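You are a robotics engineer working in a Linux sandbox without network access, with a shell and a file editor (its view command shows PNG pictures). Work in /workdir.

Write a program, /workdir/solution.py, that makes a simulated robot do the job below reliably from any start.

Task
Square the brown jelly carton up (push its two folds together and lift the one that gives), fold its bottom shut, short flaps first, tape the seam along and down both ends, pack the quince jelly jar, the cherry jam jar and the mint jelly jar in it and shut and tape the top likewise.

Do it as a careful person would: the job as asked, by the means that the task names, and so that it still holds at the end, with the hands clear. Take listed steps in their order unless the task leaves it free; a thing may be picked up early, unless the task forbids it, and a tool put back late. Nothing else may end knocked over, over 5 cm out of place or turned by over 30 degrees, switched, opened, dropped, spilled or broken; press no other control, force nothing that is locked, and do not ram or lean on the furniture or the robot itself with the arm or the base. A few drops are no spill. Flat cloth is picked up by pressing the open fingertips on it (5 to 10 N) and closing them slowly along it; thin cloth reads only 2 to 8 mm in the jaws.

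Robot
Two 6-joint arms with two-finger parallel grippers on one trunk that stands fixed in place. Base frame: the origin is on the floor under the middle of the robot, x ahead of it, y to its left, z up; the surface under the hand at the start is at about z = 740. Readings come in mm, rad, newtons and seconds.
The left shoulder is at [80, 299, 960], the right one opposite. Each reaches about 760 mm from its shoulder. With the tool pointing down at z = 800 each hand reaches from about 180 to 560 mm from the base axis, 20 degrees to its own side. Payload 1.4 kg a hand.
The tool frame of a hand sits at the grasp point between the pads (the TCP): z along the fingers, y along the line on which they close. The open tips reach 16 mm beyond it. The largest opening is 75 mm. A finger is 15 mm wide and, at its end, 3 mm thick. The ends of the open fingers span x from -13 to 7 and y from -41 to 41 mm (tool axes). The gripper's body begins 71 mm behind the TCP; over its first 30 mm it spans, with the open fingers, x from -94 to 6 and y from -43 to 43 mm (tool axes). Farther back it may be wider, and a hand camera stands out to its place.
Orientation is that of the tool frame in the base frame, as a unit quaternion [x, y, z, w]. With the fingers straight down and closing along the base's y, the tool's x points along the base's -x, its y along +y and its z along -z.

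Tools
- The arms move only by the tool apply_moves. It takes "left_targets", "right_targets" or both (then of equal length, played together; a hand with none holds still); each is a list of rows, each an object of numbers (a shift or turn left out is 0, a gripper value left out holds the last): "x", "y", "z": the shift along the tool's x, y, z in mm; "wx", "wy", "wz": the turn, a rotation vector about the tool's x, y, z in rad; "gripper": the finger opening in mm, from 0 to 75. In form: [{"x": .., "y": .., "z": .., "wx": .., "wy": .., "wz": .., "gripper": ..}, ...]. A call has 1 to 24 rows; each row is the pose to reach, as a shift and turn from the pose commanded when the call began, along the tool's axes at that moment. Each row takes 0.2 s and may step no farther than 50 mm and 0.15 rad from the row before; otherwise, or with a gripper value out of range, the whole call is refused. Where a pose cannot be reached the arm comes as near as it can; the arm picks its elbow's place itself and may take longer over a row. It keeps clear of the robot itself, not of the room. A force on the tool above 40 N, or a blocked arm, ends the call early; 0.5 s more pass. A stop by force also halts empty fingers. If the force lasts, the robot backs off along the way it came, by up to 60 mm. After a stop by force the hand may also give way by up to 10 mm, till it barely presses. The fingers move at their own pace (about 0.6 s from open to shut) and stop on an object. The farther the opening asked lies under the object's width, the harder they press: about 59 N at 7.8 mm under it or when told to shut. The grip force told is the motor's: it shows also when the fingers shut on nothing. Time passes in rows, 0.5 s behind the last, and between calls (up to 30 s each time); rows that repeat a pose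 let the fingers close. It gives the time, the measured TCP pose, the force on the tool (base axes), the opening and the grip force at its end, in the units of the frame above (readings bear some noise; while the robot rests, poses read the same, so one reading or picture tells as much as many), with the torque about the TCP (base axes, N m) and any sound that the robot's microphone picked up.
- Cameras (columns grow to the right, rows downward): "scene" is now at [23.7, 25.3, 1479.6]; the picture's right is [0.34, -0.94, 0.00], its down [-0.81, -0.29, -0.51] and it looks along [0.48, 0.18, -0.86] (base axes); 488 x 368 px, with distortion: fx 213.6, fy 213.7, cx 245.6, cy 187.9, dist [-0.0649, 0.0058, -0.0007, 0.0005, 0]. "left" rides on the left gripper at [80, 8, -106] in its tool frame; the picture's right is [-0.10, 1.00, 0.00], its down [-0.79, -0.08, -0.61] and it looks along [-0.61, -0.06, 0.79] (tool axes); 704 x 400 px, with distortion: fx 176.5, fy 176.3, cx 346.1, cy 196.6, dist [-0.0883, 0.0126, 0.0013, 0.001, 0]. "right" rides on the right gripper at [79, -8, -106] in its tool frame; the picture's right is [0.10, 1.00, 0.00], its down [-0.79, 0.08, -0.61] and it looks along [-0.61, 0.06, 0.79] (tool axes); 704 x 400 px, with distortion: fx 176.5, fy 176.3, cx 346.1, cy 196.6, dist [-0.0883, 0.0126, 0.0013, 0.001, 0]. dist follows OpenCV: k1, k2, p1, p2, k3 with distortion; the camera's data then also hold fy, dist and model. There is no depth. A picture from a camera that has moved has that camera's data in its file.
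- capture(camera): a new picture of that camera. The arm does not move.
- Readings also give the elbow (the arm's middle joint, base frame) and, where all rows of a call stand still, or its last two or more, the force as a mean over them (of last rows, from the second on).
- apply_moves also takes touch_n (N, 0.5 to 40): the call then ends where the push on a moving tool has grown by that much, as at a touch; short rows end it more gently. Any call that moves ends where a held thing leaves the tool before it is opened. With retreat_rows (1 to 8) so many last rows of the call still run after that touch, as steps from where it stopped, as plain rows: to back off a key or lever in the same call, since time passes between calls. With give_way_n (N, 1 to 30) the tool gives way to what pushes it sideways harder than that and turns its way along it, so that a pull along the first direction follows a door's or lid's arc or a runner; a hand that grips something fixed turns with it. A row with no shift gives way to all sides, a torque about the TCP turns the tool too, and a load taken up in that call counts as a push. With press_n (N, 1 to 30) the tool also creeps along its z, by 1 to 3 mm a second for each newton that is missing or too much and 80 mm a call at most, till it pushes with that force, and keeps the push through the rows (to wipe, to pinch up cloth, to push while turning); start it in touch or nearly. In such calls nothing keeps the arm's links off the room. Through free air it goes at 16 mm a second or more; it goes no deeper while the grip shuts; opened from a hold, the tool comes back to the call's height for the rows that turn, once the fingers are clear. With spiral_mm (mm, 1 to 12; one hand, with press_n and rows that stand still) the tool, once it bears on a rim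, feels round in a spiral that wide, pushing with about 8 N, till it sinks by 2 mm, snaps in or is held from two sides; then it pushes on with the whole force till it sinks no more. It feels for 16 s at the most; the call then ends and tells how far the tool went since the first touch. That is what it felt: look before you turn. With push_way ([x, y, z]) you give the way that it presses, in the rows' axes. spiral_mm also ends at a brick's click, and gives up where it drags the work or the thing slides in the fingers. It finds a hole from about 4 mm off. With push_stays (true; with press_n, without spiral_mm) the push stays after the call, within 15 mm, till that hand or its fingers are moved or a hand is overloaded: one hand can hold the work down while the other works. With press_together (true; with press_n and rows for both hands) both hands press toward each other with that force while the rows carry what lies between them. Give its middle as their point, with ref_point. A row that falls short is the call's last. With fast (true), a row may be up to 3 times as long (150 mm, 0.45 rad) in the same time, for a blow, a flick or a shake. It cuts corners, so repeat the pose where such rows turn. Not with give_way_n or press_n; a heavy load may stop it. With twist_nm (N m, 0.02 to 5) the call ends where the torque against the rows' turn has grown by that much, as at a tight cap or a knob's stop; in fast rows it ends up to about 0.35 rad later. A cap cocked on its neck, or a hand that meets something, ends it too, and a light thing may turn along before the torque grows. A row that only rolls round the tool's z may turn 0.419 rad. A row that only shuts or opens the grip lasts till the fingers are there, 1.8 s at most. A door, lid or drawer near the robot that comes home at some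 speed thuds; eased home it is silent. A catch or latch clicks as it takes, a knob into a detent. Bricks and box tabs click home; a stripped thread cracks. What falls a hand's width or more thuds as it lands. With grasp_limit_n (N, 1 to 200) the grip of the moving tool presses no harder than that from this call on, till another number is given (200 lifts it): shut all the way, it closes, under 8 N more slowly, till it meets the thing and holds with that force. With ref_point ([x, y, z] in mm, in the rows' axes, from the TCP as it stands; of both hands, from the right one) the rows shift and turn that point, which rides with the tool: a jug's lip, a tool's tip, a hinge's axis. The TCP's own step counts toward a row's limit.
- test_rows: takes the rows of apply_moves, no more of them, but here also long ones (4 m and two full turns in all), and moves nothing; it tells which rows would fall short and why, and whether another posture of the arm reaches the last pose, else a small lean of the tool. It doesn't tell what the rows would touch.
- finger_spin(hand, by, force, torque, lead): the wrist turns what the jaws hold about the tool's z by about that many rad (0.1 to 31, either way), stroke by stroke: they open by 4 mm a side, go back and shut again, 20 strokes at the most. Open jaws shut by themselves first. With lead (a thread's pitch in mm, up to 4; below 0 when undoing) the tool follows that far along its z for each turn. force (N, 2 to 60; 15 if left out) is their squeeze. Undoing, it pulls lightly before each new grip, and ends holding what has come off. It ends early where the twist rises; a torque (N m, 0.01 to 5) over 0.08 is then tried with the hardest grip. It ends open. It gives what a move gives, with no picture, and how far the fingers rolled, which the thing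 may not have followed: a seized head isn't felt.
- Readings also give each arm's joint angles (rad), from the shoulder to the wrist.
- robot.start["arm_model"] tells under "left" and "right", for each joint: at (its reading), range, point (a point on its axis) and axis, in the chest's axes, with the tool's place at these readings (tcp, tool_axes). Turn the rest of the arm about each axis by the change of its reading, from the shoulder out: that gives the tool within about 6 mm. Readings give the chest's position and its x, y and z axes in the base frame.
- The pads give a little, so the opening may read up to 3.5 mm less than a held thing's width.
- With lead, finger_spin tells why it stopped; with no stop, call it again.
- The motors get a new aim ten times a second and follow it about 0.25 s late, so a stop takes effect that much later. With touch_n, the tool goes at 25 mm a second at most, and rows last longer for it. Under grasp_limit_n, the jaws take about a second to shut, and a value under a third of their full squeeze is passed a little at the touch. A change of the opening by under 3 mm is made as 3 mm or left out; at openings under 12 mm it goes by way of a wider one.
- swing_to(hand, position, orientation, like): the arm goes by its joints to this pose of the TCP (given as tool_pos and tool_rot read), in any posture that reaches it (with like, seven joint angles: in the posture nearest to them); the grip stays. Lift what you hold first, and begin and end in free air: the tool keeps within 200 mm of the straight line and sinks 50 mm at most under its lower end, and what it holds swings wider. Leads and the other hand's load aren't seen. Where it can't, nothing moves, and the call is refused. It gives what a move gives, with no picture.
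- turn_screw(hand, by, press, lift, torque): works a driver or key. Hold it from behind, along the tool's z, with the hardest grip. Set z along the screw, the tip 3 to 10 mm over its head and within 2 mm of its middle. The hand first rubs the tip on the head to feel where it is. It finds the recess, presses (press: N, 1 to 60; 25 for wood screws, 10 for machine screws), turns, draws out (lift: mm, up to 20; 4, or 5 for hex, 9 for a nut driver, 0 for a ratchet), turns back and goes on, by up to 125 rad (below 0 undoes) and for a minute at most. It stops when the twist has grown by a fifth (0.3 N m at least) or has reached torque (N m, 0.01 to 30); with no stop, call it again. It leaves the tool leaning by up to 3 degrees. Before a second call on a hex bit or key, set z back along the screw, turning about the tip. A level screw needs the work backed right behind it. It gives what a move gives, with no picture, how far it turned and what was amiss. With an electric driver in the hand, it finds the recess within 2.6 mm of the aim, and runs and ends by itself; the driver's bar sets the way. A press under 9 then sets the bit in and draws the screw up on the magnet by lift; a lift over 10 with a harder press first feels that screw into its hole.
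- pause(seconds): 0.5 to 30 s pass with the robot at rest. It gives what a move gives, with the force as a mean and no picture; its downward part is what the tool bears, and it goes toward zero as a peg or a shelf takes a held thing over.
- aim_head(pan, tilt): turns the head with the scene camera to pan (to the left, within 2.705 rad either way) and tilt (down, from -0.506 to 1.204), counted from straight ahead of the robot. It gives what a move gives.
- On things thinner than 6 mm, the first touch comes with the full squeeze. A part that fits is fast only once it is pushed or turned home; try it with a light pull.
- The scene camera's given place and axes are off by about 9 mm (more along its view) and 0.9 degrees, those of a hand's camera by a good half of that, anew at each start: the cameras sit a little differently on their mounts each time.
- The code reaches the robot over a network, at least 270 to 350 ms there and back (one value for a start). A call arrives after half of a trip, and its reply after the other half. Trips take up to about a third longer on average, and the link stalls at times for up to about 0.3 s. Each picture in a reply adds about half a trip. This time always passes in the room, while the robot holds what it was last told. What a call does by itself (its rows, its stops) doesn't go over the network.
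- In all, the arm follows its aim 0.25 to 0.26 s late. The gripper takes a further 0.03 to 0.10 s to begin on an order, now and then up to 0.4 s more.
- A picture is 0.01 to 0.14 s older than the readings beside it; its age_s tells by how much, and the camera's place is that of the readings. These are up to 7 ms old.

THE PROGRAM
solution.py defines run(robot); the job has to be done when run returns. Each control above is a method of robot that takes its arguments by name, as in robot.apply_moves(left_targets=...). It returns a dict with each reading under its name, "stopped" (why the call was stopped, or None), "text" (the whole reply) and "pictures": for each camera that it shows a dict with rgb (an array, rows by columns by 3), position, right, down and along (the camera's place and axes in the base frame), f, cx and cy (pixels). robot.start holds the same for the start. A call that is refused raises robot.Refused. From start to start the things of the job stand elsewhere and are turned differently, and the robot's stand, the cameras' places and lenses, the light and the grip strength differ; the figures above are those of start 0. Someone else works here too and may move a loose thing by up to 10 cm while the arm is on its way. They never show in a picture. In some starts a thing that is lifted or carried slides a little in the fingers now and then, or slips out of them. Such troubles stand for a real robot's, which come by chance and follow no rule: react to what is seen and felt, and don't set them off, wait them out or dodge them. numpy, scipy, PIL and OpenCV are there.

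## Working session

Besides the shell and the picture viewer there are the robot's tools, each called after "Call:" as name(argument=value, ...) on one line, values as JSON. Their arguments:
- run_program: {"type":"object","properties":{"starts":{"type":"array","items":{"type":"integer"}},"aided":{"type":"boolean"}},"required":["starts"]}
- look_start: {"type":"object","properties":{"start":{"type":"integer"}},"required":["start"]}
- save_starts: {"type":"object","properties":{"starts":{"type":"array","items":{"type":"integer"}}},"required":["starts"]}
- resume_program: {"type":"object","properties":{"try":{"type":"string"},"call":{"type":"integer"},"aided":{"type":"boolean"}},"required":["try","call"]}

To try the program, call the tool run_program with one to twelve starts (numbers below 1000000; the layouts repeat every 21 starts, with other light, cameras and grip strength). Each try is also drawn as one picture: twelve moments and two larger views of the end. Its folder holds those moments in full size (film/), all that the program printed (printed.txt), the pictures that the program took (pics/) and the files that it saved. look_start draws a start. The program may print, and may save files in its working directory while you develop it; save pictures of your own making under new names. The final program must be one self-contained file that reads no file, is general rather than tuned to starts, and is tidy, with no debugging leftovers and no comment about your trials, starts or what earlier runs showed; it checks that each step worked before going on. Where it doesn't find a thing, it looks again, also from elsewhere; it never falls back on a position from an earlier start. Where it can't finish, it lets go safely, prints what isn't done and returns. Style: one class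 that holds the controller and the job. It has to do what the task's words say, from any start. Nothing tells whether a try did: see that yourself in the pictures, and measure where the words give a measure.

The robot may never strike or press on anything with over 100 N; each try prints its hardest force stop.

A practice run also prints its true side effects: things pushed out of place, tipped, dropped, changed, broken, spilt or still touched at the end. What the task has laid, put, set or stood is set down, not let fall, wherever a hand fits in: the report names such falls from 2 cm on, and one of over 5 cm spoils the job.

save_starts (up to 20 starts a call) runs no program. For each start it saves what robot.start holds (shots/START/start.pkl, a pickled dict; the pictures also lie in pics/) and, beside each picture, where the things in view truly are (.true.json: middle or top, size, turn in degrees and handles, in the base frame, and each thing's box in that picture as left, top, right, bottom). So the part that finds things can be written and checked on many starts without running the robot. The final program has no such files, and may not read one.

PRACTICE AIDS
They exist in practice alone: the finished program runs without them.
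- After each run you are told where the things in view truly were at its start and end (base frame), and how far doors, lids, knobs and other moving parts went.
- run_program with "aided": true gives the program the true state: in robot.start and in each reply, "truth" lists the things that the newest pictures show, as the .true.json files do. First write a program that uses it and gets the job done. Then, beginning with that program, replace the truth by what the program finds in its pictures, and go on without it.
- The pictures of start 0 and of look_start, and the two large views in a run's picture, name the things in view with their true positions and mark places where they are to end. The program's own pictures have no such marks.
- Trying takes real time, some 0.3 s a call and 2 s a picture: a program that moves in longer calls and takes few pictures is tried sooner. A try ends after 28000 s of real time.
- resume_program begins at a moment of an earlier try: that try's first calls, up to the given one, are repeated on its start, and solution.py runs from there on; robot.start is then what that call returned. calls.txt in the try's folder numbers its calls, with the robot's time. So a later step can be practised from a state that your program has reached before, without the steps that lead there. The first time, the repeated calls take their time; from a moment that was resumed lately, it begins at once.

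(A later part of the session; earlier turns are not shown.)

View /workdir/tmp/m.png

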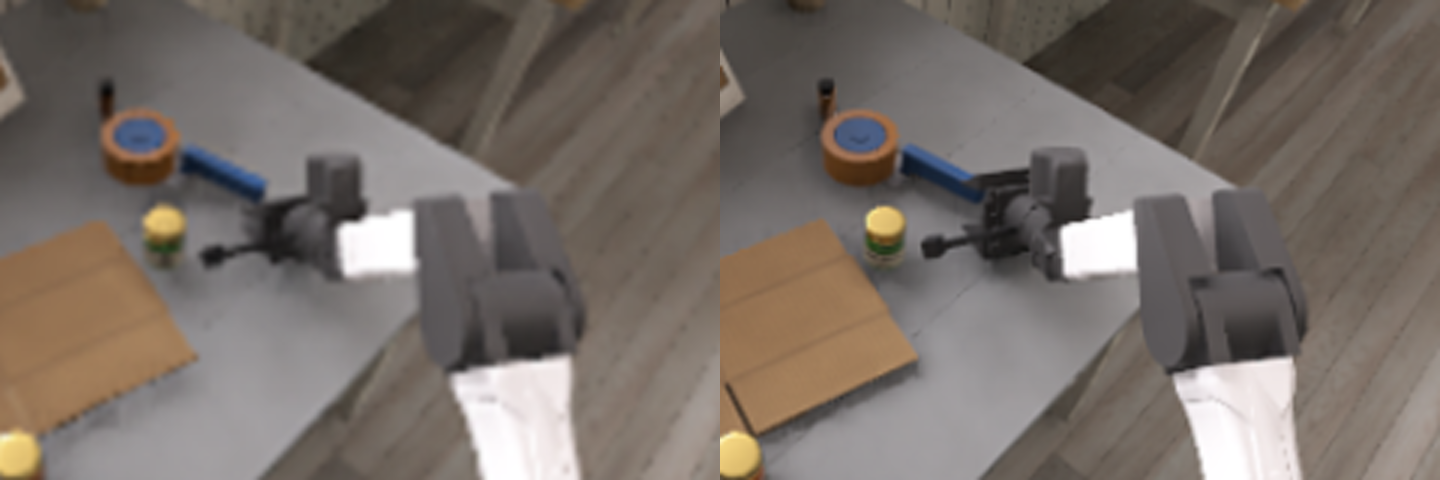

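```bash
cd /workdir && wc -l src/*.py && cat build.sh && ls t/ && cat src/a_geometry.py
```

```text
   281 src/a_geometry.py
   439 src/b_vision.py
   101 src/c_ways.py
   535 src/d_job.py
   712 src/e_steps.py
  2068 total
#!/bin/bash
# build.sh final | build.sh dev "LAST=5; RESUME=('063_start6',3); VERBOSE=(6,)"
cd /workdir; cat src/a_geometry.py src/b_vision.py src/c_ways.py src/d_job.py src/e_steps.py > solution.py
if [ "$1" = dev ]; then cat dev/hook.py >> solution.py; echo "LAST=99; RESUME=None; VERBOSE=(); $2" >> solution.py; fi
python3 -m py_compile solution.py; wc -l solution.py
b1.py
b2.py
ba.py
ba2.py
ba3.py
ba4.py
ba5.py
c.py
c1.py
cal.py
dry.py
dry2.py
dry3.py
dry4.py
dryall.py
e1.py
e2.py
e3.py
ed.py
f14.py
g1.py
g2.py
g3.py
j1.py
j2.py
j5.py
j6.py
k1.py
k2.py
l1.py
legs.py
lib.py
m1.py
m2.py
new.py
o1.py
p1.py
pop.py
pop.sh
q1.py
q2.py
q3.py
roll.py
roll2.py
s1.py
s2.py
s3.py
s4.py
s5.py
st.py
sum.sh
t1.py
t10.py
t2.py
t3.py
t4.py
t5.py
t6.py
t7.py
t8.py
t9.py
tip.py
tip2.py
tp.py
tq.py
tr.py
tr2.py
v2.py
y1.py
y2.py
y3.py
y4.py
y5.py
z.py
"""Square up a flat carton, shut and tape its bottom, pack three jars in it, shut and tape its top.

Lengths are in mm, forces in N; joint angles are in rad and all other angles in degrees. The arms are soft, so
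forces are made by commanding beyond the contact. Arms and cameras are calibrated on the carton's outline.
"""
from collections import namedtuple
from itertools import product
from types import SimpleNamespace

import cv2
import numpy as np
from scipy.ndimage import map_coordinates
from scipy.optimize import least_squares, linear_sum_assignment
from scipy.sparse.csgraph import dijkstra
from scipy.spatial.transform import Rotation

EX, EY, UP = np.eye(3)
NONE = np.zeros(3)
TABLE = 740.0
HANDS = ('left', 'right')
SIDE = {'left': 1, 'right': -1}
OTHER = {'left': 'right', 'right': 'left'}


# ---------------------------------------------------------------- geometry

def vec(*parts):
    return np.array(parts, float)


def dot(a, b):
    return (a * b).sum(-1)


def norm(v):
    return np.sqrt(dot(v, v))


def unit(v):
    return v / np.maximum(norm(v), 1e-9)[..., None]


def cross(a, b):
    return a[..., [1, 2, 0]] * b[..., [2, 0, 1]] - a[..., [2, 0, 1]] * b[..., [1, 2, 0]]


def sin(deg):
    return np.sin(np.radians(deg))


def cos(deg):
    return np.cos(np.radians(deg))


def wrap(deg, period=360):
    return (deg + period / 2) % period - period / 2


def heading(deg):
    return np.stack([cos(deg), sin(deg), 0 * deg], -1)


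def bearing(v):
    return np.degrees(np.arctan2(v[..., 1], v[..., 0]))


def level(p, z):
    """The point at height z above or below p."""
    return vec(p[0], p[1], z)


def lean(toward, deg):
    """A downward direction that leans toward a level one."""
    return toward * sin(deg) - UP * cos(deg)


def rodrigues(rad):
    return Rotation.from_rotvec(rad).as_matrix()


def turn(axis, deg):
    return rodrigues(axis * np.radians(deg))


def rotvec(R):
    return Rotation.from_matrix(R).as_rotvec()


def frame(z, y):
    """Tool axes with the fingers along z, closing as nearly along y as can be."""
    y = unit(y - z * dot(y, z))
    return np.column_stack([cross(y, z), y, z])


def angle_between(R, S):
    return np.arccos(np.clip(((R * S).sum((-1, -2)) - 1) / 2, -1, 1))


def carried(R, local):
    return (R @ local[..., None])[..., 0]


# ---------------------------------------------------------------- arms

LOWER = vec(-2.583, -1.536, 0.035, -1.536, 0.035, -2.059)
UPPER = vec(3.019, 2.059, 3.054, 1.536, 3.107, 2.059)
UPPER_ARM, FOREARM, CRANK, WRIST = 264.0, np.hypot(245, 60), np.arctan2(60, 245), 74.0
STIFFNESS = vec(80, 80, 80, 10, 10, 10)                     # N m / rad, of the motors
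GIVE = np.radians([0.06, 0.05, 0.045, 0.2, 0.3, 0.15])      # rad / N m, unseen by the motors
PLAY = np.radians([0, 0, 0, 0.15, 0.15, 0.15])
LINK_MASS = (1.4, 1.0, 0.45, 0.4, 0.7)
FOOT = {hand: vec(60, 300 * SIDE[hand], 900) for hand in HANDS}
TIP, TIP_CORNER = vec(0, 0, 15), 2.3     # the fingertips, and how much lower their corner is when they lean

# A pose of the TCP, the opening, and the force that the hand is to exert at a point given in its own axes.
Way = namedtuple('Way', 'p R grip force point', defaults=(None, NONE, TIP))


def chain(hand, q):
    """TCP, tool axes, and a point on and the direction of each joint's axis."""
    s = SIDE[hand]
    out = heading(np.degrees(-s * q[..., 0]))
    across = cross(UP, out)

    def along(pitch):
        return np.sin(pitch)[..., None] * out + np.cos(pitch)[..., None] * UP

    shoulder = FOOT[hand] + 60.1 * UP + 20 * out
    elbow = shoulder + UPPER_ARM * along(q[..., 1])
    knuckle = elbow + FOREARM * along(q[..., 1] + q[..., 2] - CRANK)
    link = along(q[..., 1:4].sum(-1))
    wrist = knuckle + WRIST * link
    yaw, roll = s * (q[..., 4:5] - np.pi / 2), -s * q[..., 5:6]
    z = link * np.cos(yaw) + across * np.sin(yaw)
    x0 = cross(across, link)
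    x = x0 * np.cos(roll) + cross(z, x0) * np.sin(roll)
    points = np.stack([FOOT[hand] + 0 * out, shoulder, elbow, knuckle, wrist, wrist], -2)
    axes = np.stack([0 * out - s * UP, across, across, across, -s * x0, -s * z], -2)
    return wrist + 166.2 * z + 44.2 * x, np.stack([x, cross(z, x), z], -1), points, axes


def solve(hand, p, R):
    """Joint angles for a TCP pose, and their least margin to a limit (negative when out of reach)."""
    s, x, z = SIDE[hand], R[..., 0], R[..., 2]
    wrist = p - 166.2 * z - 44.2 * x - FOOT[hand] - 60.1 * UP
    out = heading(bearing(wrist))
    across = cross(UP, out)
    pitch = np.arctan2(dot(z, out), z[..., 2]) % (2 * np.pi)
    a, b = dot(wrist, out) - 20 - WRIST * np.sin(pitch), wrist[..., 2] - WRIST * np.cos(pitch)
    bend = np.arccos(np.clip((a * a + b * b - UPPER_ARM ** 2 - FOREARM ** 2) / (2 * UPPER_ARM * FOREARM), -1, 1))
    lift = np.arctan2(a, b) - np.arctan2(FOREARM * np.sin(bend), UPPER_ARM + FOREARM * np.cos(bend))
    x0 = np.cos(pitch)[..., None] * out - np.sin(pitch)[..., None] * UP
    q = np.stack([-s * np.radians(bearing(wrist)), lift, bend + CRANK, pitch - lift - bend - CRANK,
                  np.pi / 2 + s * np.arcsin(np.clip(dot(z, across), -1, 1)),
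                  -s * np.arctan2(dot(x, cross(z, x0)), dot(x, x0))], -1)
    stretch = (UPPER_ARM + FOREARM - np.hypot(a, b)) / 100
    return q, np.minimum(np.minimum(q - LOWER, UPPER - q).min(-1), stretch)


def torques(hand, q, loads, own_weight=False):
    """Joint torques of forces on the hand, given as (point in tool axes, force)."""
    p, R, points, axes = chain(hand, q)
    pulls = [(6, p + carried(R, point), force) for point, force in loads]
    if own_weight:
        middles = [(points[..., k, :] + points[..., k + 1, :]) / 2 for k in range(1, 5)]
        middles.append(points[..., 5, :] + 70 * R[..., 2])
        pulls += [(k + 2, at, -9.81 * mass * UP) for k, (at, mass) in enumerate(zip(middles, LINK_MASS))]
    return sum((np.arange(6) < n) * dot(axes, cross(at[..., None, :] - points, force[..., None, :]))
               for n, at, force in pulls) / 1000


def sag(hand, q, loads):
    torque = torques(hand, q, loads, own_weight=True)
    return GIVE * torque + PLAY * np.tanh(torque / 0.05)


def true_chain(hand, errors, q, loads=()):
    """Like chain, for the real arm: errors holds its joint offsets and its foot's shift and turn."""
    p, R, points, axes = chain(hand, q + errors[:6] + sag(hand, q, loads))
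    tilt, foot = rodrigues(errors[9:12]), FOOT[hand]
    shift = foot + errors[6:9]
    return (p - foot) @ tilt.T + shift, tilt @ R, (points - foot) @ tilt.T + shift, axes @ tilt.T


def true_solve(hand, errors, p, R, loads=()):
    """The joint readings at which the real arm has this pose, and their margin."""
    tilt, foot = rodrigues(errors[9:12]), FOOT[hand]
    q, margin = solve(hand, (p - foot - errors[6:9]) @ tilt + foot, tilt.T @ R)
    read = q - errors[:6] - sag(hand, q, loads)
    return read, np.minimum(np.minimum(read - LOWER, UPPER - read).min(-1), margin + 0.05 * (margin > 0))


def arm_balls(links, opening, held=()):
    """Centres and radii of balls that cover the hand, what it holds and the arm."""
    p, R, points, _ = links
    gap = opening / 2
    local = [(-3, s * gap, 7, 10) for s in (1, -1)] + [(-13, s * gap, -16, 20) for s in (1, -1)]
    local += [(-28, s * gap * 0.6, -44, 34) for s in (1, -1)] + [(-12, s * (gap * 0.8 + 6), -62, 22) for s in (1, -1)]
    local += [(-44, 0, -88, 60), (-44, 0, -130, 45), (40, 0, -104, 16), (80, 0, -106, 24), *held]
    local = np.array(local, float)
    joints = [(4, 4, 0, 50), (3, 3, 0, 55), (2, 3, 0.66, 50), (2, 3, 0.33, 55), (2, 2, 0, 65), (1, 2, 0.66, 50),
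              (1, 2, 0.33, 50), (1, 1, 0, 60)]
    limbs = np.stack([(1 - k) * points[..., a, :] + k * points[..., b, :] for a, b, k, _ in joints], -2)
    centres = np.concatenate([p[..., None, :] + carried(R[..., None, :, :], local[:, :3]), limbs], -2)
    return centres, np.r_[local[:, 3], [joint[3] for joint in joints]]


# ---------------------------------------------------------------- the carton

HALF_LENGTH, HALF_WIDTH = 111.5, 76.5       # to the walls' middles
LONG_HINGE, SHORT_HINGE, FLAP = 50.5, 46.75, 76.0
# Its own axes (along the long walls, toward the upper flaps, across) in each stance, and its middle's height.
STANCES = {'lying': (np.eye(3), None), 'stilted': (turn(EX, 90), TABLE + 126.3),
           'upright': (turn(EX, 90), TABLE + 52.2), 'on end': (turn(EY, 90), TABLE + 113)}
# Its state: x, y, heading, angle between the walls, four lower and four upper flaps (long, short, long, short).
WALL_ANGLE, LOWER_FLAPS, UPPER_FLAPS = 3, slice(4, 8), slice(8, 12)
FLAT, TOP_LAYER = 2, [2, 3, 6, 7, 10, 11]   # the walls' angle, and the panels that show, while it lies flat


def carton_middle(stance, state):
    return level(state, STANCES[stance][1] or TABLE + 3.8 + 75 * sin(state[WALL_ANGLE]))


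def carton_panels(stance, state):
    """Four walls, four lower and four upper flaps, each as a corner and two edges of its middle surface."""
    slant = vec(cos(state[WALL_ANGLE]), 0, sin(state[WALL_ANGLE]))
    edges = np.array([220 * EX, 150 * slant, -220 * EX, -150 * slant])
    corners = np.cumsum(edges, 0) - edges - 110 * EX - 75 * slant
    run, hinge = unit(edges), np.tile([LONG_HINGE, SHORT_HINGE], 2)[:, None] * EY
    inward = cross(run, EY)
    panels = [np.stack([corners - 1.5 * inward - hinge, edges, 2 * hinge], 1)]
    for s, angle in ((-1, state[LOWER_FLAPS, None]), (1, state[UPPER_FLAPS, None])):
        way, outer = s * EY * cos(angle) + inward * sin(angle), s * EY * sin(angle) - inward * cos(angle)
        root = corners + s * hinge + 3 * run + 1.5 * (outer - s * EY * sin(angle))
        panels.append(np.stack([root, edges - 6 * run, FLAP * way], 1))
    panels = np.concatenate(panels) @ (turn(UP, state[2]) @ STANCES[stance][0]).T
    panels[:, 0] += carton_middle(stance, state)
    return panels


def sheared(state, angle):
    """A lying carton's state if its walls are turned to this angle and the lowest stays put."""
    shift = 75 * (cos(angle) - cos(state[WALL_ANGLE])) * heading(state[2])
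    return np.r_[state[:3] + shift, angle, state[4:]]


def panel_corners(panels):
    return panels[:, None, 0] + vec([0, 0], [1, 0], [1, 1], [0, 1]) @ panels[:, 1:]


def hits(panels, eye, rays):
    """How far along each ray, in its own lengths, each panel lies."""
    corner, a, b = panels.transpose(1, 0, 2)
    normal = cross(a, b)
    with np.errstate(all='ignore'):
        t = dot(corner - eye, normal) / (rays @ normal.T)
        u, v = ((dot(eye - corner, e) + t * (rays @ e.T)) / dot(e, e) for e in (a, b))
    return np.where((t > 0) & (u >= 0) & (u <= 1) & (v >= 0) & (v <= 1), t, np.inf)


def panel_distance(panels, points):
    offset = points[..., None, :] - panels[:, 0]
    for edge in (panels[:, 1], panels[:, 2]):
        offset = offset - np.clip(dot(offset, edge) / dot(edge, edge), 0, 1)[..., None] * edge
    return norm(offset).min(-1)


# Points round every panel: its number, the place on it, and the outward direction, both in its two edges.
RIM = np.array([(k, *place, *outward) for k in range(12) for side in (0, 1)
                for count, flip in ((15 if k % 2 else 22, 1), (9, -1)) for t in (np.arange(count) + 0.5) / count
                for place, outward in [((t, side)[::flip], (0, 2 * side - 1)[::flip])]])


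# ---------------------------------------------------------------- jars and tape gun

JAR_TOP, LID_RADIUS, JAR_WEIGHT = TABLE + 72, 25.5, 2.5
# The gun's own axes: x from the handle to the head, y toward the roll, z along the roll's axle.
GUN_HEIGHT, GUN_WEIGHT = TABLE + 29, 4.7
HANDLE, HUB, ROLLER, GUN_BALANCE = vec(-90, -17.5, 0), vec(35, 9, 24), vec(141.5, -50.5, 0), vec(14, 3, 0)
GUN_BALLS = vec(*[(35 + 26 * cos(a), 9 + 26 * sin(a), 0, 30) for a in range(0, 360, 60)], (100, -25, 0, 30),
                (135, -45, 0, 28), (-25, 8, 0, 28), *[(x, -17.5, 0, 20) for x in (-50, -80, -110, -138)])
```

```bash
cd /workdir && cat src/d_job.py
```

```text
# ---------------------------------------------------------------- the job

PARK = {hand: Way(vec(280, 430 * SIDE[hand], 1000), leaning(EX, 0)) for hand in HANDS}
STAND_CORNER = vec(160, 432, 870)
HEAD_POLE = vec(*[(0, 0, z, 50) for z in range(900, 1500, 60)])
LEVERS = vec(450, 400, 350, 250, 200, 150)      # mm / rad, to compare the lengths of moves
FRICTION = vec(0.4, 0.5, 0.5, 0.2, 0.07, 0.07)  # N m, of the joints
GRID = plan_view(vec(500, 0), 1000, 10, TABLE)[50:170]
REACH = np.min([norm((GRID - FOOT[hand])[..., :2]) for hand in HANDS], 0)
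AWKWARD = np.maximum(np.abs(REACH - 325) - 45, 0)   # how far a place is from the ring that is best reached
FOOTPRINT = vec((420, 210, 0), (420, -240, 0), (255, 77, 0), (255, -77, 0))  # of the work, which has to be on the table
SEARCH = [vec(x, y, TABLE) for x, y in ((480, -560), (480, 560), (600, -200), (600, 200), (300, 0))]
TAPING_GRIP = gun_grip(-50, 20, True)
# Each jar's place along and across the carton and the fingers' lean. One end stays free for its flap to dip into.
SLOTS = {'quince': (76, -23, 10), 'cherry': (46, 24, 4), 'mint': (-4, -18, 0)}
TRIES = 5
AJAR, SQUARE = 33, 78       # the walls' angle from which the jaws fit round a fold, and from which it counts as square
# The walls' angle, the push on the two folds, and the lifting fingertip's place up its wall and off it.
POP = [(6, 10), (6, 22), (8, 22), (10, 21), (15, 17), (22, 12), (32, 9), (45, 6, 148, 3), (55, 4, 145, 4), (70, 3, 140, 5),
       (80, 3, 139, 5), (90, 3, 138, 5)]
# Angle and push on the left and on the right short flap. They are bent well past level, as they spring back.
FOLD = [(a, push, a, push) for a, push in ((0, 0), (10, 2), (20, 4), (35, 5), (50, 5), (70, 5), (90, 5))]
CREASE = {'stilted': [(a, 3.5, a, 3.5) for a in (110, 125, 140, 150)],
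          'upright': [(98, 6, 100, 5)] + [(98, 12, a, 5) for a in (105, 120, 135, 148)]}
LEG = 47    # how far the tape goes down the ends
# The roller's place along the seam and above the carton, the gun's tilt, and its push along the seam and down.
TO_WALL = [(-150, -LEG, -8, 0, 0), (-140, -LEG, -8, 0, 0), (-132, -LEG, -8, 0, 0)]
FIRST_END = [(-125, -LEG, -8, 1, 0), (-125, -LEG, -8, 5, 0), (-125, -8, -8, 5, 0), (-125, -6, -8, 0, 0), (-128, 19, -6, 0, 0)]
ONTO_TOP = [(-102, 19, 0, 0, 0), (-102, 13, 0, 0, 1), (-102, 13, 0, 0, 5), (-48, 13, 5, 0, 5)]
SEAM = [(-20, 13, 12, 0, 5), (10, 13, 22, 0, 5), (50, 13, 35, 0, 5), (85, 13, 46, 0, 5), (106, 13, 52, 0, 5),
        (107, 13, 52, 0, 0), (110, 17, 54, 0, 0)]
OVER_EDGE = [(133, 15, 54, 0, 0), (133, -14, 54, 0, 0), (125, -14, 54, -1, 0)]
LAST_END = [(125, -14, 54, -5, 0), (125, -LEG, 54, -5, 0), (125, -LEG, 46, -5, 0), (125, -LEG, 40, -5, 0)]


def failure(action, *arguments, **options):
    """Does something, and gives the error if it goes wrong."""
    try:
        action(*arguments, **options)
    except Exception as error:
        return error
    return None


class CartonPacker:
    """Controls the arms and does the job. A step that goes wrong raises RuntimeError and is begun again."""

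    def __init__(self, robot):
        self.robot, self.reading = robot, robot.start
        self.random = np.random.default_rng(0)
        self.estimate, self.covariance = np.zeros(len(SPREAD)), np.diag(SPREAD ** 2)
        views = {name: make_view(picture) for name, picture in robot.start['pictures'].items()}
        self.casts = {name: colour_cast(view) for name, view in views.items()}
        self.mounts = {'scene': (NONE, np.eye(3))}
        for hand in HANDS:
            p, R = chain(hand, self.joints(hand))[:2]
            self.mounts[hand] = (views[hand].eye - p) @ R, R.T @ views[hand].axes
        self.held = dict.fromkeys(HANDS)
        self.command, self.goal, self.bias, self.in_step = {}, {}, {}, {}
        self.rest()
        self.stance, self.guesses, self.pictures = 'lying', [], {}
        self.floor = JAR_TOP + 15
        self.table = np.zeros(GRID.shape[:2])
        self.site = self.free = self.hidden = self.gun = self.gun_home = self.gun_stand = self.gun_room = None
        self.jars, self.handled, self.packed, self.tries, self.heard = {}, set(), {}, 0, ''

    # ------------------------------------------------------------ moving

    def joints(self, hand):
        return np.delete(self.reading[hand + '_joint angles'], 2).astype(float)

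    def opening(self, hand):
        return self.reading[hand + '_grip_width']

    def errors(self, hand):
        return self.estimate[PARTS[hand]]

    def loads(self, hand):
        return self.held[hand].loads if self.held[hand] else []

    def balls(self, hand, q, opening):
        held = self.held[hand].balls if self.held[hand] else ()
        return arm_balls(true_chain(hand, self.errors(hand), q, self.loads(hand)), opening, held)

    def solve(self, hand, p, R, forces=()):
        return true_solve(hand, self.errors(hand), p, R, [*self.loads(hand), *forces])

    def rest(self, hands=HANDS):
        """Takes the measured poses for the commanded ones, as the robot does when it stops."""
        for hand in hands:
            self.command[hand], self.bias[hand], self.in_step[hand] = self.joints(hand), np.zeros(6), False
            self.goal[hand] = Way(*true_chain(hand, self.errors(hand), self.joints(hand), self.loads(hand))[:2])

    def aim(self, hand, q, forces=()):
        """The command under which the soft joints come to these angles."""
        lag = torques(hand, q, [*self.loads(hand), *forces]) / STIFFNESS
        return np.clip(q - lag + self.bias[hand], LOWER + 0.01, UPPER - 0.01)

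    def play(self, tracks, **options):
        """Runs through each hand's list of joint commands and openings."""
        rows, last = {hand: [] for hand in tracks}, dict(self.command)
        for points in zip(*tracks.values()):
            count = max(row_count(hand, last[hand], q) for hand, (q, _) in zip(tracks, points))
            for hand, (q, grip) in zip(tracks, points):
                rows[hand] += [(angles, grip) for angles in np.linspace(last[hand], q, count + 1)[1:]]
                last[hand] = q
        for first in range(0, max(map(len, rows.values())), 20):
            targets = {}
            for hand in rows:
                p0, R0 = chain(hand, self.command[hand])[:2]
                targets[hand + '_targets'] = listed = []
                for self.command[hand], grip in rows[hand][first:first + 20]:
                    p, R = chain(hand, self.command[hand])[:2]
                    row = dict(zip(('x', 'y', 'z', 'wx', 'wy', 'wz'), np.r_[(p - p0) @ R0, rotvec(R0.T @ R)].tolist()))
                    listed.append(row if grip is None else dict(row, gripper=float(grip)))
            self.reading, self.pictures = self.robot.apply_moves(**targets, **options), {}
            self.heard += self.reading.get('heard') or ''
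            if self.reading['stopped'] or 'out of reach' in self.reading['text']:
                self.rest(HANDS if self.reading['stopped'] else rows)
                raise RuntimeError(self.reading['stopped'] or 'a pose was out of reach')

    def move(self, *stages, step=36, swing=0.12, **options):
        """Moves in straight lines through stages, each of which gives a way for the same hands."""
        tracks, last = {hand: [] for hand in stages[0]}, self.goal
        for stage in stages:
            count = max(max(norm(way.p - last[hand].p) / step, angle_between(way.R, last[hand].R) / swing,
                            (norm(way.force) - norm(last[hand].force)) / 2.5, 1) for hand, way in stage.items())
            for share, hand in product(np.linspace(0, 1, int(np.ceil(count)) + 1)[1:], stage):
                p, R, forces = between(last[hand], stage[hand], share)
                q, margin = self.solve(hand, p, R, forces)
                if margin < -0.1:
                    raise RuntimeError('a pose is out of reach')
                tracks[hand].append((self.aim(hand, q, forces), stage[hand].grip))
            last = stage
        self.goal.update(last)
        self.play(tracks, **options)

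    def follow(self, hand, *ways, **options):
        self.move(*[{hand: way} for way in ways], **options)

    def wait(self, seconds):
        self.reading = self.robot.pause(seconds=seconds)

    def settle(self, hand):
        """Takes out most of the lag that friction has left."""
        self.bias[hand] += 0.7 * (self.solve(hand, *self.goal[hand][:2])[0] - self.joints(hand))
        self.follow(hand, self.goal[hand])

    def felt(self, hand, point=TIP):
        """Where a point of the hand is, given the force on it that the joints' lag shows."""
        q, loads = self.joints(hand), self.loads(hand)
        torque = STIFFNESS * (q - self.command[hand]) - torques(hand, q, loads)
        slopes = np.array([torques(hand, q, [(point, axis)]) / FRICTION for axis in np.eye(3)])
        force = np.linalg.lstsq(slopes.T, torque / FRICTION, rcond=None)[0]
        p, R = true_chain(hand, self.errors(hand), q, [*loads, (point, force)])[:2]
        return p + R @ point

    # ------------------------------------------------------------ finding a free path

    def things(self, *skip):
        """Balls that cover the loose things on the table."""
        balls = {name: jar_balls(at, 44) for name, at in self.jars.items()} | ({'gun': gun_balls(*self.gun)} if self.gun else {})
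        return np.concatenate([HEAD_POLE] + [balls[name] for name in balls if not {name, 'all'} & set(skip)])

    def clearance(self, hand, q, opening, skip=None):
        """The least distance from the arm at these joint angles to anything else."""
        centres, radii = self.balls(hand, q, opening)
        other = np.column_stack(self.balls(OTHER[hand], self.joints(OTHER[hand]), self.opening(OTHER[hand])))
        x, y, z = np.moveaxis(centres, -1, 0)
        gaps = [z - self.floor, ball_distance(self.things(skip), centres), ball_distance(other, centres) - 10]
        if skip not in ('carton', 'all'):
            gaps.append(panel_distance(self.panels(), centres))
        # There may be walls beside the table.
        over = [self.on_map(self.table, at) for at in (centres, centres + np.maximum(400 - x, 0)[..., None] * EX)]
        gaps.append(np.max([560 - np.abs(y), *over], 0))
        gaps = np.min(gaps, 0) - radii
        base = norm(np.maximum(np.stack([x, np.abs(y), z], -1) - STAND_CORNER, 0)) - radii
        own = norm(centres[..., :-8, None, :] - centres[..., None, -3:, :]) - radii[:-8, None] - radii[-3:]
        return np.min([gaps.min(-1), base[..., :-4].min(-1), own.min((-1, -2))], 0)

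    def room(self, hand, options, skip=None):
        """For each list of ways, how far it keeps from things and, at 100 mm a rad, from the joints' limits."""
        q, margin = self.solve(hand, *(np.array([[way[k] for way in ways] for ways in options]) for k in (0, 1)))
        room = 100 * margin.min(1)
        if (near := room > -10).any():
            room[near] = np.minimum(room[near], 2 * self.clearance(hand, q[near], options[0][0].grip, skip).min(1) + 10)
        return room

    def route(self, hand, start, end, opening):
        """Joint angles to pass through from start to end: the shortest free path among nodes scattered near both."""
        ends = np.array([start, end])
        p, R = chain(hand, ends)[:2]
        near = np.minimum(self.clearance(hand, ends, opening), 15) - 3
        nodes = [ends, [solve(hand, *PARK[hand][:2])[0]]]
        for up, back, out in product((0, 60, 130), (0, 70), (0, 120)):
            nodes.append(solve(hand, p + up * UP - back * R[..., 2] + out * SIDE[hand] * EY, R)[0])
        nodes = np.concatenate(nodes)
        swung = np.c_[nodes[np.arange(len(nodes)) % 2 ^ 1, 0], nodes[:, 1:]]
        nodes = np.r_[nodes, swung, np.tile(nodes, (4, 1)) + self.random.normal(0, 0.25, (4 * len(nodes), 6))]

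        def free(q):
            away = norm(((q[:, None] - ends) * LEVERS))
            return self.clearance(hand, q, opening) > np.minimum((near + 0.1 * away).min(1), 15)

        usable = free(nodes) & (nodes > LOWER + 0.05).all(1) & (nodes < UPPER - 0.05).all(1) & (nodes[:, 2] > 0.45)
        nodes = np.r_[ends, nodes[2:][usable[2:]]]
        lengths, checked = norm((nodes[:, None] - nodes) * LEVERS) + 60, set()
        for _ in range(1500):
            before, path = dijkstra(lengths, indices=0, return_predecessors=True)[1], [1]
            while path[0] > 0:
                path.insert(0, before[path[0]])
            if path[0] < 0:
                break
            for a, b in set(zip(path, path[1:])) - checked:
                if not free(np.linspace(nodes[a], nodes[b], int(lengths[a, b] / 20))).all():
                    lengths[a, b] = lengths[b, a] = np.inf
                    break
                checked.add((a, b))
            else:
                return nodes[path[1:]]
        raise RuntimeError('there is no free path')

    def travel(self, hand, way):
        """Goes through free air to a way."""
        start = self.solve(hand, *self.goal[hand][:2])[0]
        end, margin = self.solve(hand, way.p, way.R)
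        if margin < -0.1:
            raise RuntimeError('a pose is out of reach')
        nodes = self.route(hand, start, end, max(self.opening(hand), way.grip or 0))
        self.goal[hand], self.bias[hand] = way, np.zeros(6)
        self.play({hand: [(self.aim(hand, q), way.grip) for q in nodes]})

    def park(self, *hands):
        """Takes the hands out of the way, and there renews a commanded pose that a stop has left uncertain."""
        for hand in hands or HANDS:
            if norm(self.goal[hand].p - PARK[hand].p) > 1:
                self.travel(hand, PARK[hand])
            if not self.in_step[hand]:
                p, R = chain(hand, self.command[hand])[:2]
                self.reading = self.robot.swing_to(hand=hand, position=p.tolist(),
                                                   orientation=Rotation.from_matrix(R).as_quat().tolist())
                self.in_step[hand] = True

    # ------------------------------------------------------------ holding things

    def pick(self, hand, way, squeeze, width, balls, weight, balance):
        """Goes to a grip, closes on a thing of the given width and lifts it."""
        self.follow(hand, run_up(way)[1], step=15)
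        self.settle(hand)
        self.follow(hand, way, step=11)
        if norm(self.felt(hand, NONE) - way.p) > 18:
            raise RuntimeError('something blocks the fingers')
        self.follow(hand, *[way._replace(grip=0)] * 2, grasp_limit_n=squeeze)
        if abs(self.opening(hand) - width) > 5:
            raise RuntimeError('the grip missed')
        self.held[hand] = SimpleNamespace(origin=way, balls=np.c_[(balls[:, :3] - way.p) @ way.R, balls[:, 3]],
                                          loads=[((balance - way.p) @ way.R, -weight * UP)])
        self.follow(hand, backed(way._replace(grip=None), 35), step=15)
        if self.reading[hand + '_finger_force'] < 10:
            raise RuntimeError('the grip gives way')

    def release(self, hand, way):
        """Lets the held thing down the last bit of the way and opens."""
        self.follow(hand, backed(way._replace(grip=None), 14), step=15)
        self.held[hand].loads = []
        self.follow(hand, way._replace(grip=None), step=6)
        self.follow(hand, way, way, grasp_limit_n=200)
        self.held[hand] = None

    def put(self, hand, way):
        self.travel(hand, backed(way._replace(grip=None), 35))
        self.release(hand, way)
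        self.follow(hand, run_up(way)[0])

    def withdraw(self):
        """Puts back what is held, and takes the hands off whatever they touch."""
        self.wait(1)
        for hand in HANDS:
            if self.opening(hand) < 10:
                self.held[hand] = None
        failure(self.move, raised(self.goal, 0))
        for hand in sorted(HANDS, key=lambda hand: self.held[hand] is not None):
            if self.held[hand]:
                self.put(hand, self.held[hand].origin)
            elif self.clearance(hand, self.joints(hand), self.opening(hand)) < 25:
                way = self.goal[hand]._replace(grip=min(75, self.opening(hand) + 15))
                away = [way for way in (backed(way, 10, 50), backed(way, 80, 50)) if self.solve(hand, *way[:2])[1] > -0.1]
                failure(self.follow, hand, way, *away, step=20, grasp_limit_n=200)
            if self.held[OTHER[hand]]:
                self.park(hand)
        self.park()

    # ------------------------------------------------------------ looking

    def look(self, name):
        """A camera's view; a new picture is taken if the robot has moved since the last."""
        if name not in self.pictures:
            if name != 'scene':
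                self.wait(0.5)
            self.pictures[name] = view = make_view(self.robot.capture(camera=name)['pictures'][name], self.casts[name])
            view.name, view.told = name, (view.eye, view.axes)
            view.arms = {hand: (self.joints(hand), self.opening(hand)) for hand in HANDS}
            if name != 'scene':
                view.q, view.loads = self.joints(name), self.loads(name)
        return self.placed(self.pictures[name])

    def placed(self, view):
        """The view with its camera, and the parts of the robot that may be in its way, as now calibrated."""
        view.mount = self.mounts[view.name]
        place_camera(view, self.estimate)
        balls = np.concatenate([np.column_stack(self.balls(hand, *view.arms[hand]))[:8 if hand == view.name else None]
                                for hand in HANDS])
        view.balls = balls[:, :3], balls[:, 3]
        return view

    def viewpoints(self, hand, target, count, direction=None, within=42):
        """Well spread ways from which the hand's camera sees the target, in an order that keeps the moves short."""
        q = self.random.uniform((-0.9, -0.3, 0.7, -1.35, 0.3, -1.85), (1.3, 1.1, 2.4, 1.35, 2.8, 1.85), (80000, 6))
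        p, R = true_chain(hand, self.errors(hand), q)[:2]
        eye = p + R @ self.mounts[hand][0]
        rays = unit(target - eye)
        good = (dot(rays, R[..., 2]) > cos(22 if direction is None else 40)) & (eye[:, 2] > 920) & (norm(target - eye) < 480)
        if direction is not None:
            good &= (np.abs(dot(rays, R[..., 0]) + 0.12) < 0.15) & (rays @ direction > cos(within))
        good &= (p[:, 2] > 880) & (SIDE[hand] * p[:, 1] > -120) & (norm(p[:, :2]) < 640)
        good[good] = self.clearance(hand, q[good], 75) > 25
        q, p, R, chosen, last = q[good], p[good], R[good], [0] if good.any() else [], self.joints(hand)
        while 0 < len(chosen) < count:
            chosen.append(norm(q[:, None] - q[chosen]).min(1).argmax())
        while chosen:
            k = chosen.pop(norm((q[chosen] - last) * LEVERS).argmin())
            last = q[k]
            yield Way(p[k], R[k], 75)

    def views(self, targets=()):
        """Views from the parked robot, and after them, for as long as more are asked for, from above the targets."""
        self.park()
        for name in ('scene', *HANDS):
            yield self.look(name)
        for target in targets:
            hand = 'left' if target[1] > 0 else 'right'
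            self.park(OTHER[hand])
            for way in self.viewpoints(hand, level(target, TABLE), 2, -UP):
                self.travel(hand, way)
                yield self.look(hand)
                yield self.look('scene')

    @property
    def carton(self):
        return self.estimate[CARTON]

    def panels(self):
        return carton_panels(self.stance, self.carton)

    def carton_frame(self):
        """The carton's middle, and the level directions along and across it."""
        return carton_middle(self.stance, self.carton), heading(self.carton[2]), heading(self.carton[2] + 90)

    def expect(self, stance, state):
        """Believes the carton to be in a new state. The old one stays a guess until it has been seen."""
        self.guesses.append((self.stance, self.carton))
        self.stance, self.estimate[CARTON] = stance, state

    def fit(self, view, stance, state):
        estimate, spread = self.estimate.copy(), np.zeros(len(SPREAD))
        estimate[CARTON], spread[CARTON] = state, np.r_[15, 15, 5, 5, np.full(8, 3)]
        if stance == 'lying' and state[WALL_ANGLE] < 5:
            estimate[CARTON[WALL_ANGLE]], spread[CARTON[WALL_ANGLE:]] = FLAT, 0
        estimate, _, share = refine(self.placed(view), stance, estimate, np.diag(spread ** 2))
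        return share, stance, estimate[CARTON]

    def measure(self, view):
        """The best fit of the carton to a view, looked for farther off if it isn't where it is thought to be."""
        fits = [self.fit(view, self.stance, self.carton)]
        if fits[0][0] < 0.75:
            blob, turns = carton_blob(self.placed(view)), np.arange(-90, 90, 10)[:, None] * (np.arange(12) == 2)
            for stance, state in [(self.stance, self.carton), *self.guesses]:
                laid = max((overlay(view, blob, stance, state + by) for by in turns), key=lambda found: found[0])[1]
                fits += [self.fit(view, stance, guess) for guess in (state, laid)]
        return max(fits, key=lambda fit: fit[0])

    def locate(self):
        """Measures the carton with the scene camera; failing that, with the hands parked and from elsewhere."""
        share, stance, state = self.measure(self.look('scene'))
        views = self.views([self.carton, *SEARCH])
        while share < 0.6:
            view = next(views, None)
            if view is None:
                raise RuntimeError('the carton is not to be seen')
            share, stance, state = self.measure(view)
        self.stance, self.estimate[CARTON], self.guesses = stance, state, []

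    def confirm(self):
        """Makes sure that the carton has stayed put while the hands came."""
        share, _, state = self.measure(self.look('scene'))
        if share > 0.65 and (norm(state[:2] - self.carton[:2]) > 8 or abs(state[2] - self.carton[2]) > 4):
            self.estimate[CARTON] = state
            raise RuntimeError('the carton has moved')

    def find_flat_carton(self):
        self.park()
        self.reading, self.pictures = self.robot.aim_head(pan=0, tilt=1.0), {}
        self.estimate[CARTON] = np.r_[450, 0, -90, FLAT, np.zeros(8)]
        self.locate()

    def orient(self):
        """Tells by its slots which way round the flat carton lies."""
        self.locate()
        view, turned = self.look('scene'), self.carton + 180 * (np.arange(12) == 2)
        if slot_depth(view, turned) > slot_depth(view, self.carton):
            self.estimate[CARTON] = turned
            self.locate()

    def calibrate(self):
        """Finds the errors of arms and cameras from many views of the flat carton."""
        for hand in HANDS:
            self.orient()
            views = [self.look('scene')]
            for way in self.viewpoints(hand, carton_middle('lying', self.carton), 7):
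                self.travel(hand, way)
                views.append(self.look(hand))
            self.park(hand)
            self.confirm()
            self.mounts[hand] = camera_mount(views[1:])
            before, covariance, fitting = self.estimate, self.covariance.copy(), 0
            covariance[CARTON] = covariance[:, CARTON] = 0
            covariance[CARTON[:3], CARTON[:3]] = vec(20, 20, 6) ** 2
            for view in views:
                *update, share = refine(self.placed(view), 'lying', self.estimate, covariance)
                if share > 0.55:
                    (self.estimate, covariance), fitting = update, fitting + 1
            if fitting < 6:
                self.estimate = before
                raise RuntimeError('the views of the carton disagree')
            self.covariance = covariance
            self.follow(hand, PARK[hand])

    def on_map(self, image, points):
        cells = np.clip(np.round((points - GRID[0, 0])[..., :2] / 10).astype(int), 0, np.array(GRID.shape[:2]) - 1)
        return image[cells[..., 0], cells[..., 1]]

    def survey(self):
        """Maps the table, finds the things on it, and chooses the place for the work."""
        self.find_gun()
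        scene, *others = self.views()
        self.hidden = ~in_sight(scene, GRID + 72 * UP)
        bare = np.any([bare_table(view, GRID) for view in (scene, *others)], 0)
        surely = np.where(in_sight(scene, GRID), bare_table(scene, GRID), bare).astype(np.uint8)
        covered = (panel_distance(self.panels(), GRID) < 30) | (ball_distance(self.things(), GRID + 25 * UP) < 40)
        labels = cv2.connectedComponents(cv2.morphologyEx(surely, cv2.MORPH_OPEN, np.ones((5, 5), np.uint8)) | covered)[1]
        cells = np.argwhere(surely & (labels == self.on_map(labels, level(self.carton, TABLE))))
        if len(cells) < 1000:
            raise RuntimeError('the table is not to be seen')
        hull = cv2.fillConvexPoly(np.zeros_like(surely), cv2.convexHull(cells[:, ::-1]), 1)
        self.table = 10 * cv2.distanceTransform(hull, cv2.DIST_L2, 5)
        self.find_jars()
        covered |= ball_distance(self.things(), GRID + 25 * UP) < 60
        self.free = 10 * cv2.distanceTransform(hull & (bare | covered), cv2.DIST_L2, 5)
        shifts = plan_view(NONE, 20, 10, 0).reshape(-1, 3)
        overhang = np.maximum(30 - self.on_map(self.table, shifts[:, None] + FOOTPRINT), 0).sum(1)
        self.site = shifts[np.argmin(3 * overhang + norm(shifts))]
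        self.floor, self.gun_home = TABLE, self.gun

    def find_jars(self):
        """Finds the jars that aren't packed; tells them apart at first by colour, later by where they last were."""
        names, views, finds, groups = [name for name in SLOTS if name not in self.packed], [], [], []
        fallen = None

        def known(group):
            return any(norm(group[0].at - at) < 25 for name, at in self.jars.items() if name not in self.handled)

        def sure(group):
            return known(group) or len(views) >= 3 and lid_rise(group) > -20

        def missing():
            return [name for name, at in self.jars.items() if all(norm(place - at) > 25 for place in places)]

        def targets():
            for spot in [self.jars[name] for name in missing()] + SEARCH:
                yield from [fallen.at] if fallen else [group[0].at for group in groups if not sure(group)][:1]
                yield spot

        if not names:
            return
        for view in self.views(targets()):
            views.append(view)
            finds += [jar for jar in find_jars(view, vec(480, 0), 700) if jar.slant < 2.3
                      and max(self.on_map(self.table, jar.at + vec([0], [35]) * EX)) > 15
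                      and panel_distance(self.panels(), jar.at - 30 * UP) > 24 and self.place_in_carton(jar.at) is None]
            groups, left = [], sorted(finds, key=lambda jar: jar.slant)
            while left:
                groups.append([jar for jar in left if norm(jar.at - left[0].at) < 35])
                left = [jar for jar in left if norm(jar.at - left[0].at) >= 35]
            groups.sort(key=lambda group: (known(group), sure(group), max(jar.score for jar in group)), reverse=True)
            places = [group[0].at for group in groups[:len(names)] if sure(group)]
            if len(places) == len(names):
                break
            fallen = self.jars and len(views) >= 3 and self.find_fallen_jar(views, places)
            if fallen and fallen.sure and len(views) >= 6:
                self.right_jar(min(missing(), key=lambda name: norm(self.jars[name] - fallen.at)), fallen)
                return self.find_jars()
        else:
            raise RuntimeError('a jar is not to be seen')
        groups, places = groups[:len(names)], np.array(places)
        if self.jars:
            costs = norm(np.array([self.jars[name] for name in names])[:, None] - places)
        else:
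            green, orange = np.array([np.median([(jar.green, jar.orange) for jar in group], 0) for group in groups]).T
            costs = np.array([-orange, 0 * orange, -1e4 * green])
        self.jars, self.handled = dict(zip(names, places[linear_sum_assignment(costs)[1]])), set()
        self.park()

    def find_fallen_jar(self, views, standing):
        places = GRID[(self.table > 0) & (REACH < 720)] + 27 * UP
        places[:, 2] += 9 * (panel_distance(self.panels(), places) < 26) * (self.carton[WALL_ANGLE] < 5)
        others = np.concatenate([self.things(*SLOTS), *[jar_balls(at, 44) for at in standing]])
        return find_lying_jar(views, self.panels(), places[ball_distance(others, places) > 10])

    def find_gun(self):
        for view in self.views([self.gun[0], *SEARCH] if self.gun else SEARCH):
            gun = find_gun(view, vec(550, -250), 600)
            if gun and in_sight(view, gun_balls(*gun)[:, :3]).mean() > 0.8:
                self.gun = gun
                return self.park()
        raise RuntimeError('the tape gun is not to be seen')

    def take_stock(self):
        """Finds everything again, and clears away jars that stand in the way."""
        self.park()
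        self.locate()
        self.find_jars()
        self.find_gun()
        self.clear_jars()
```

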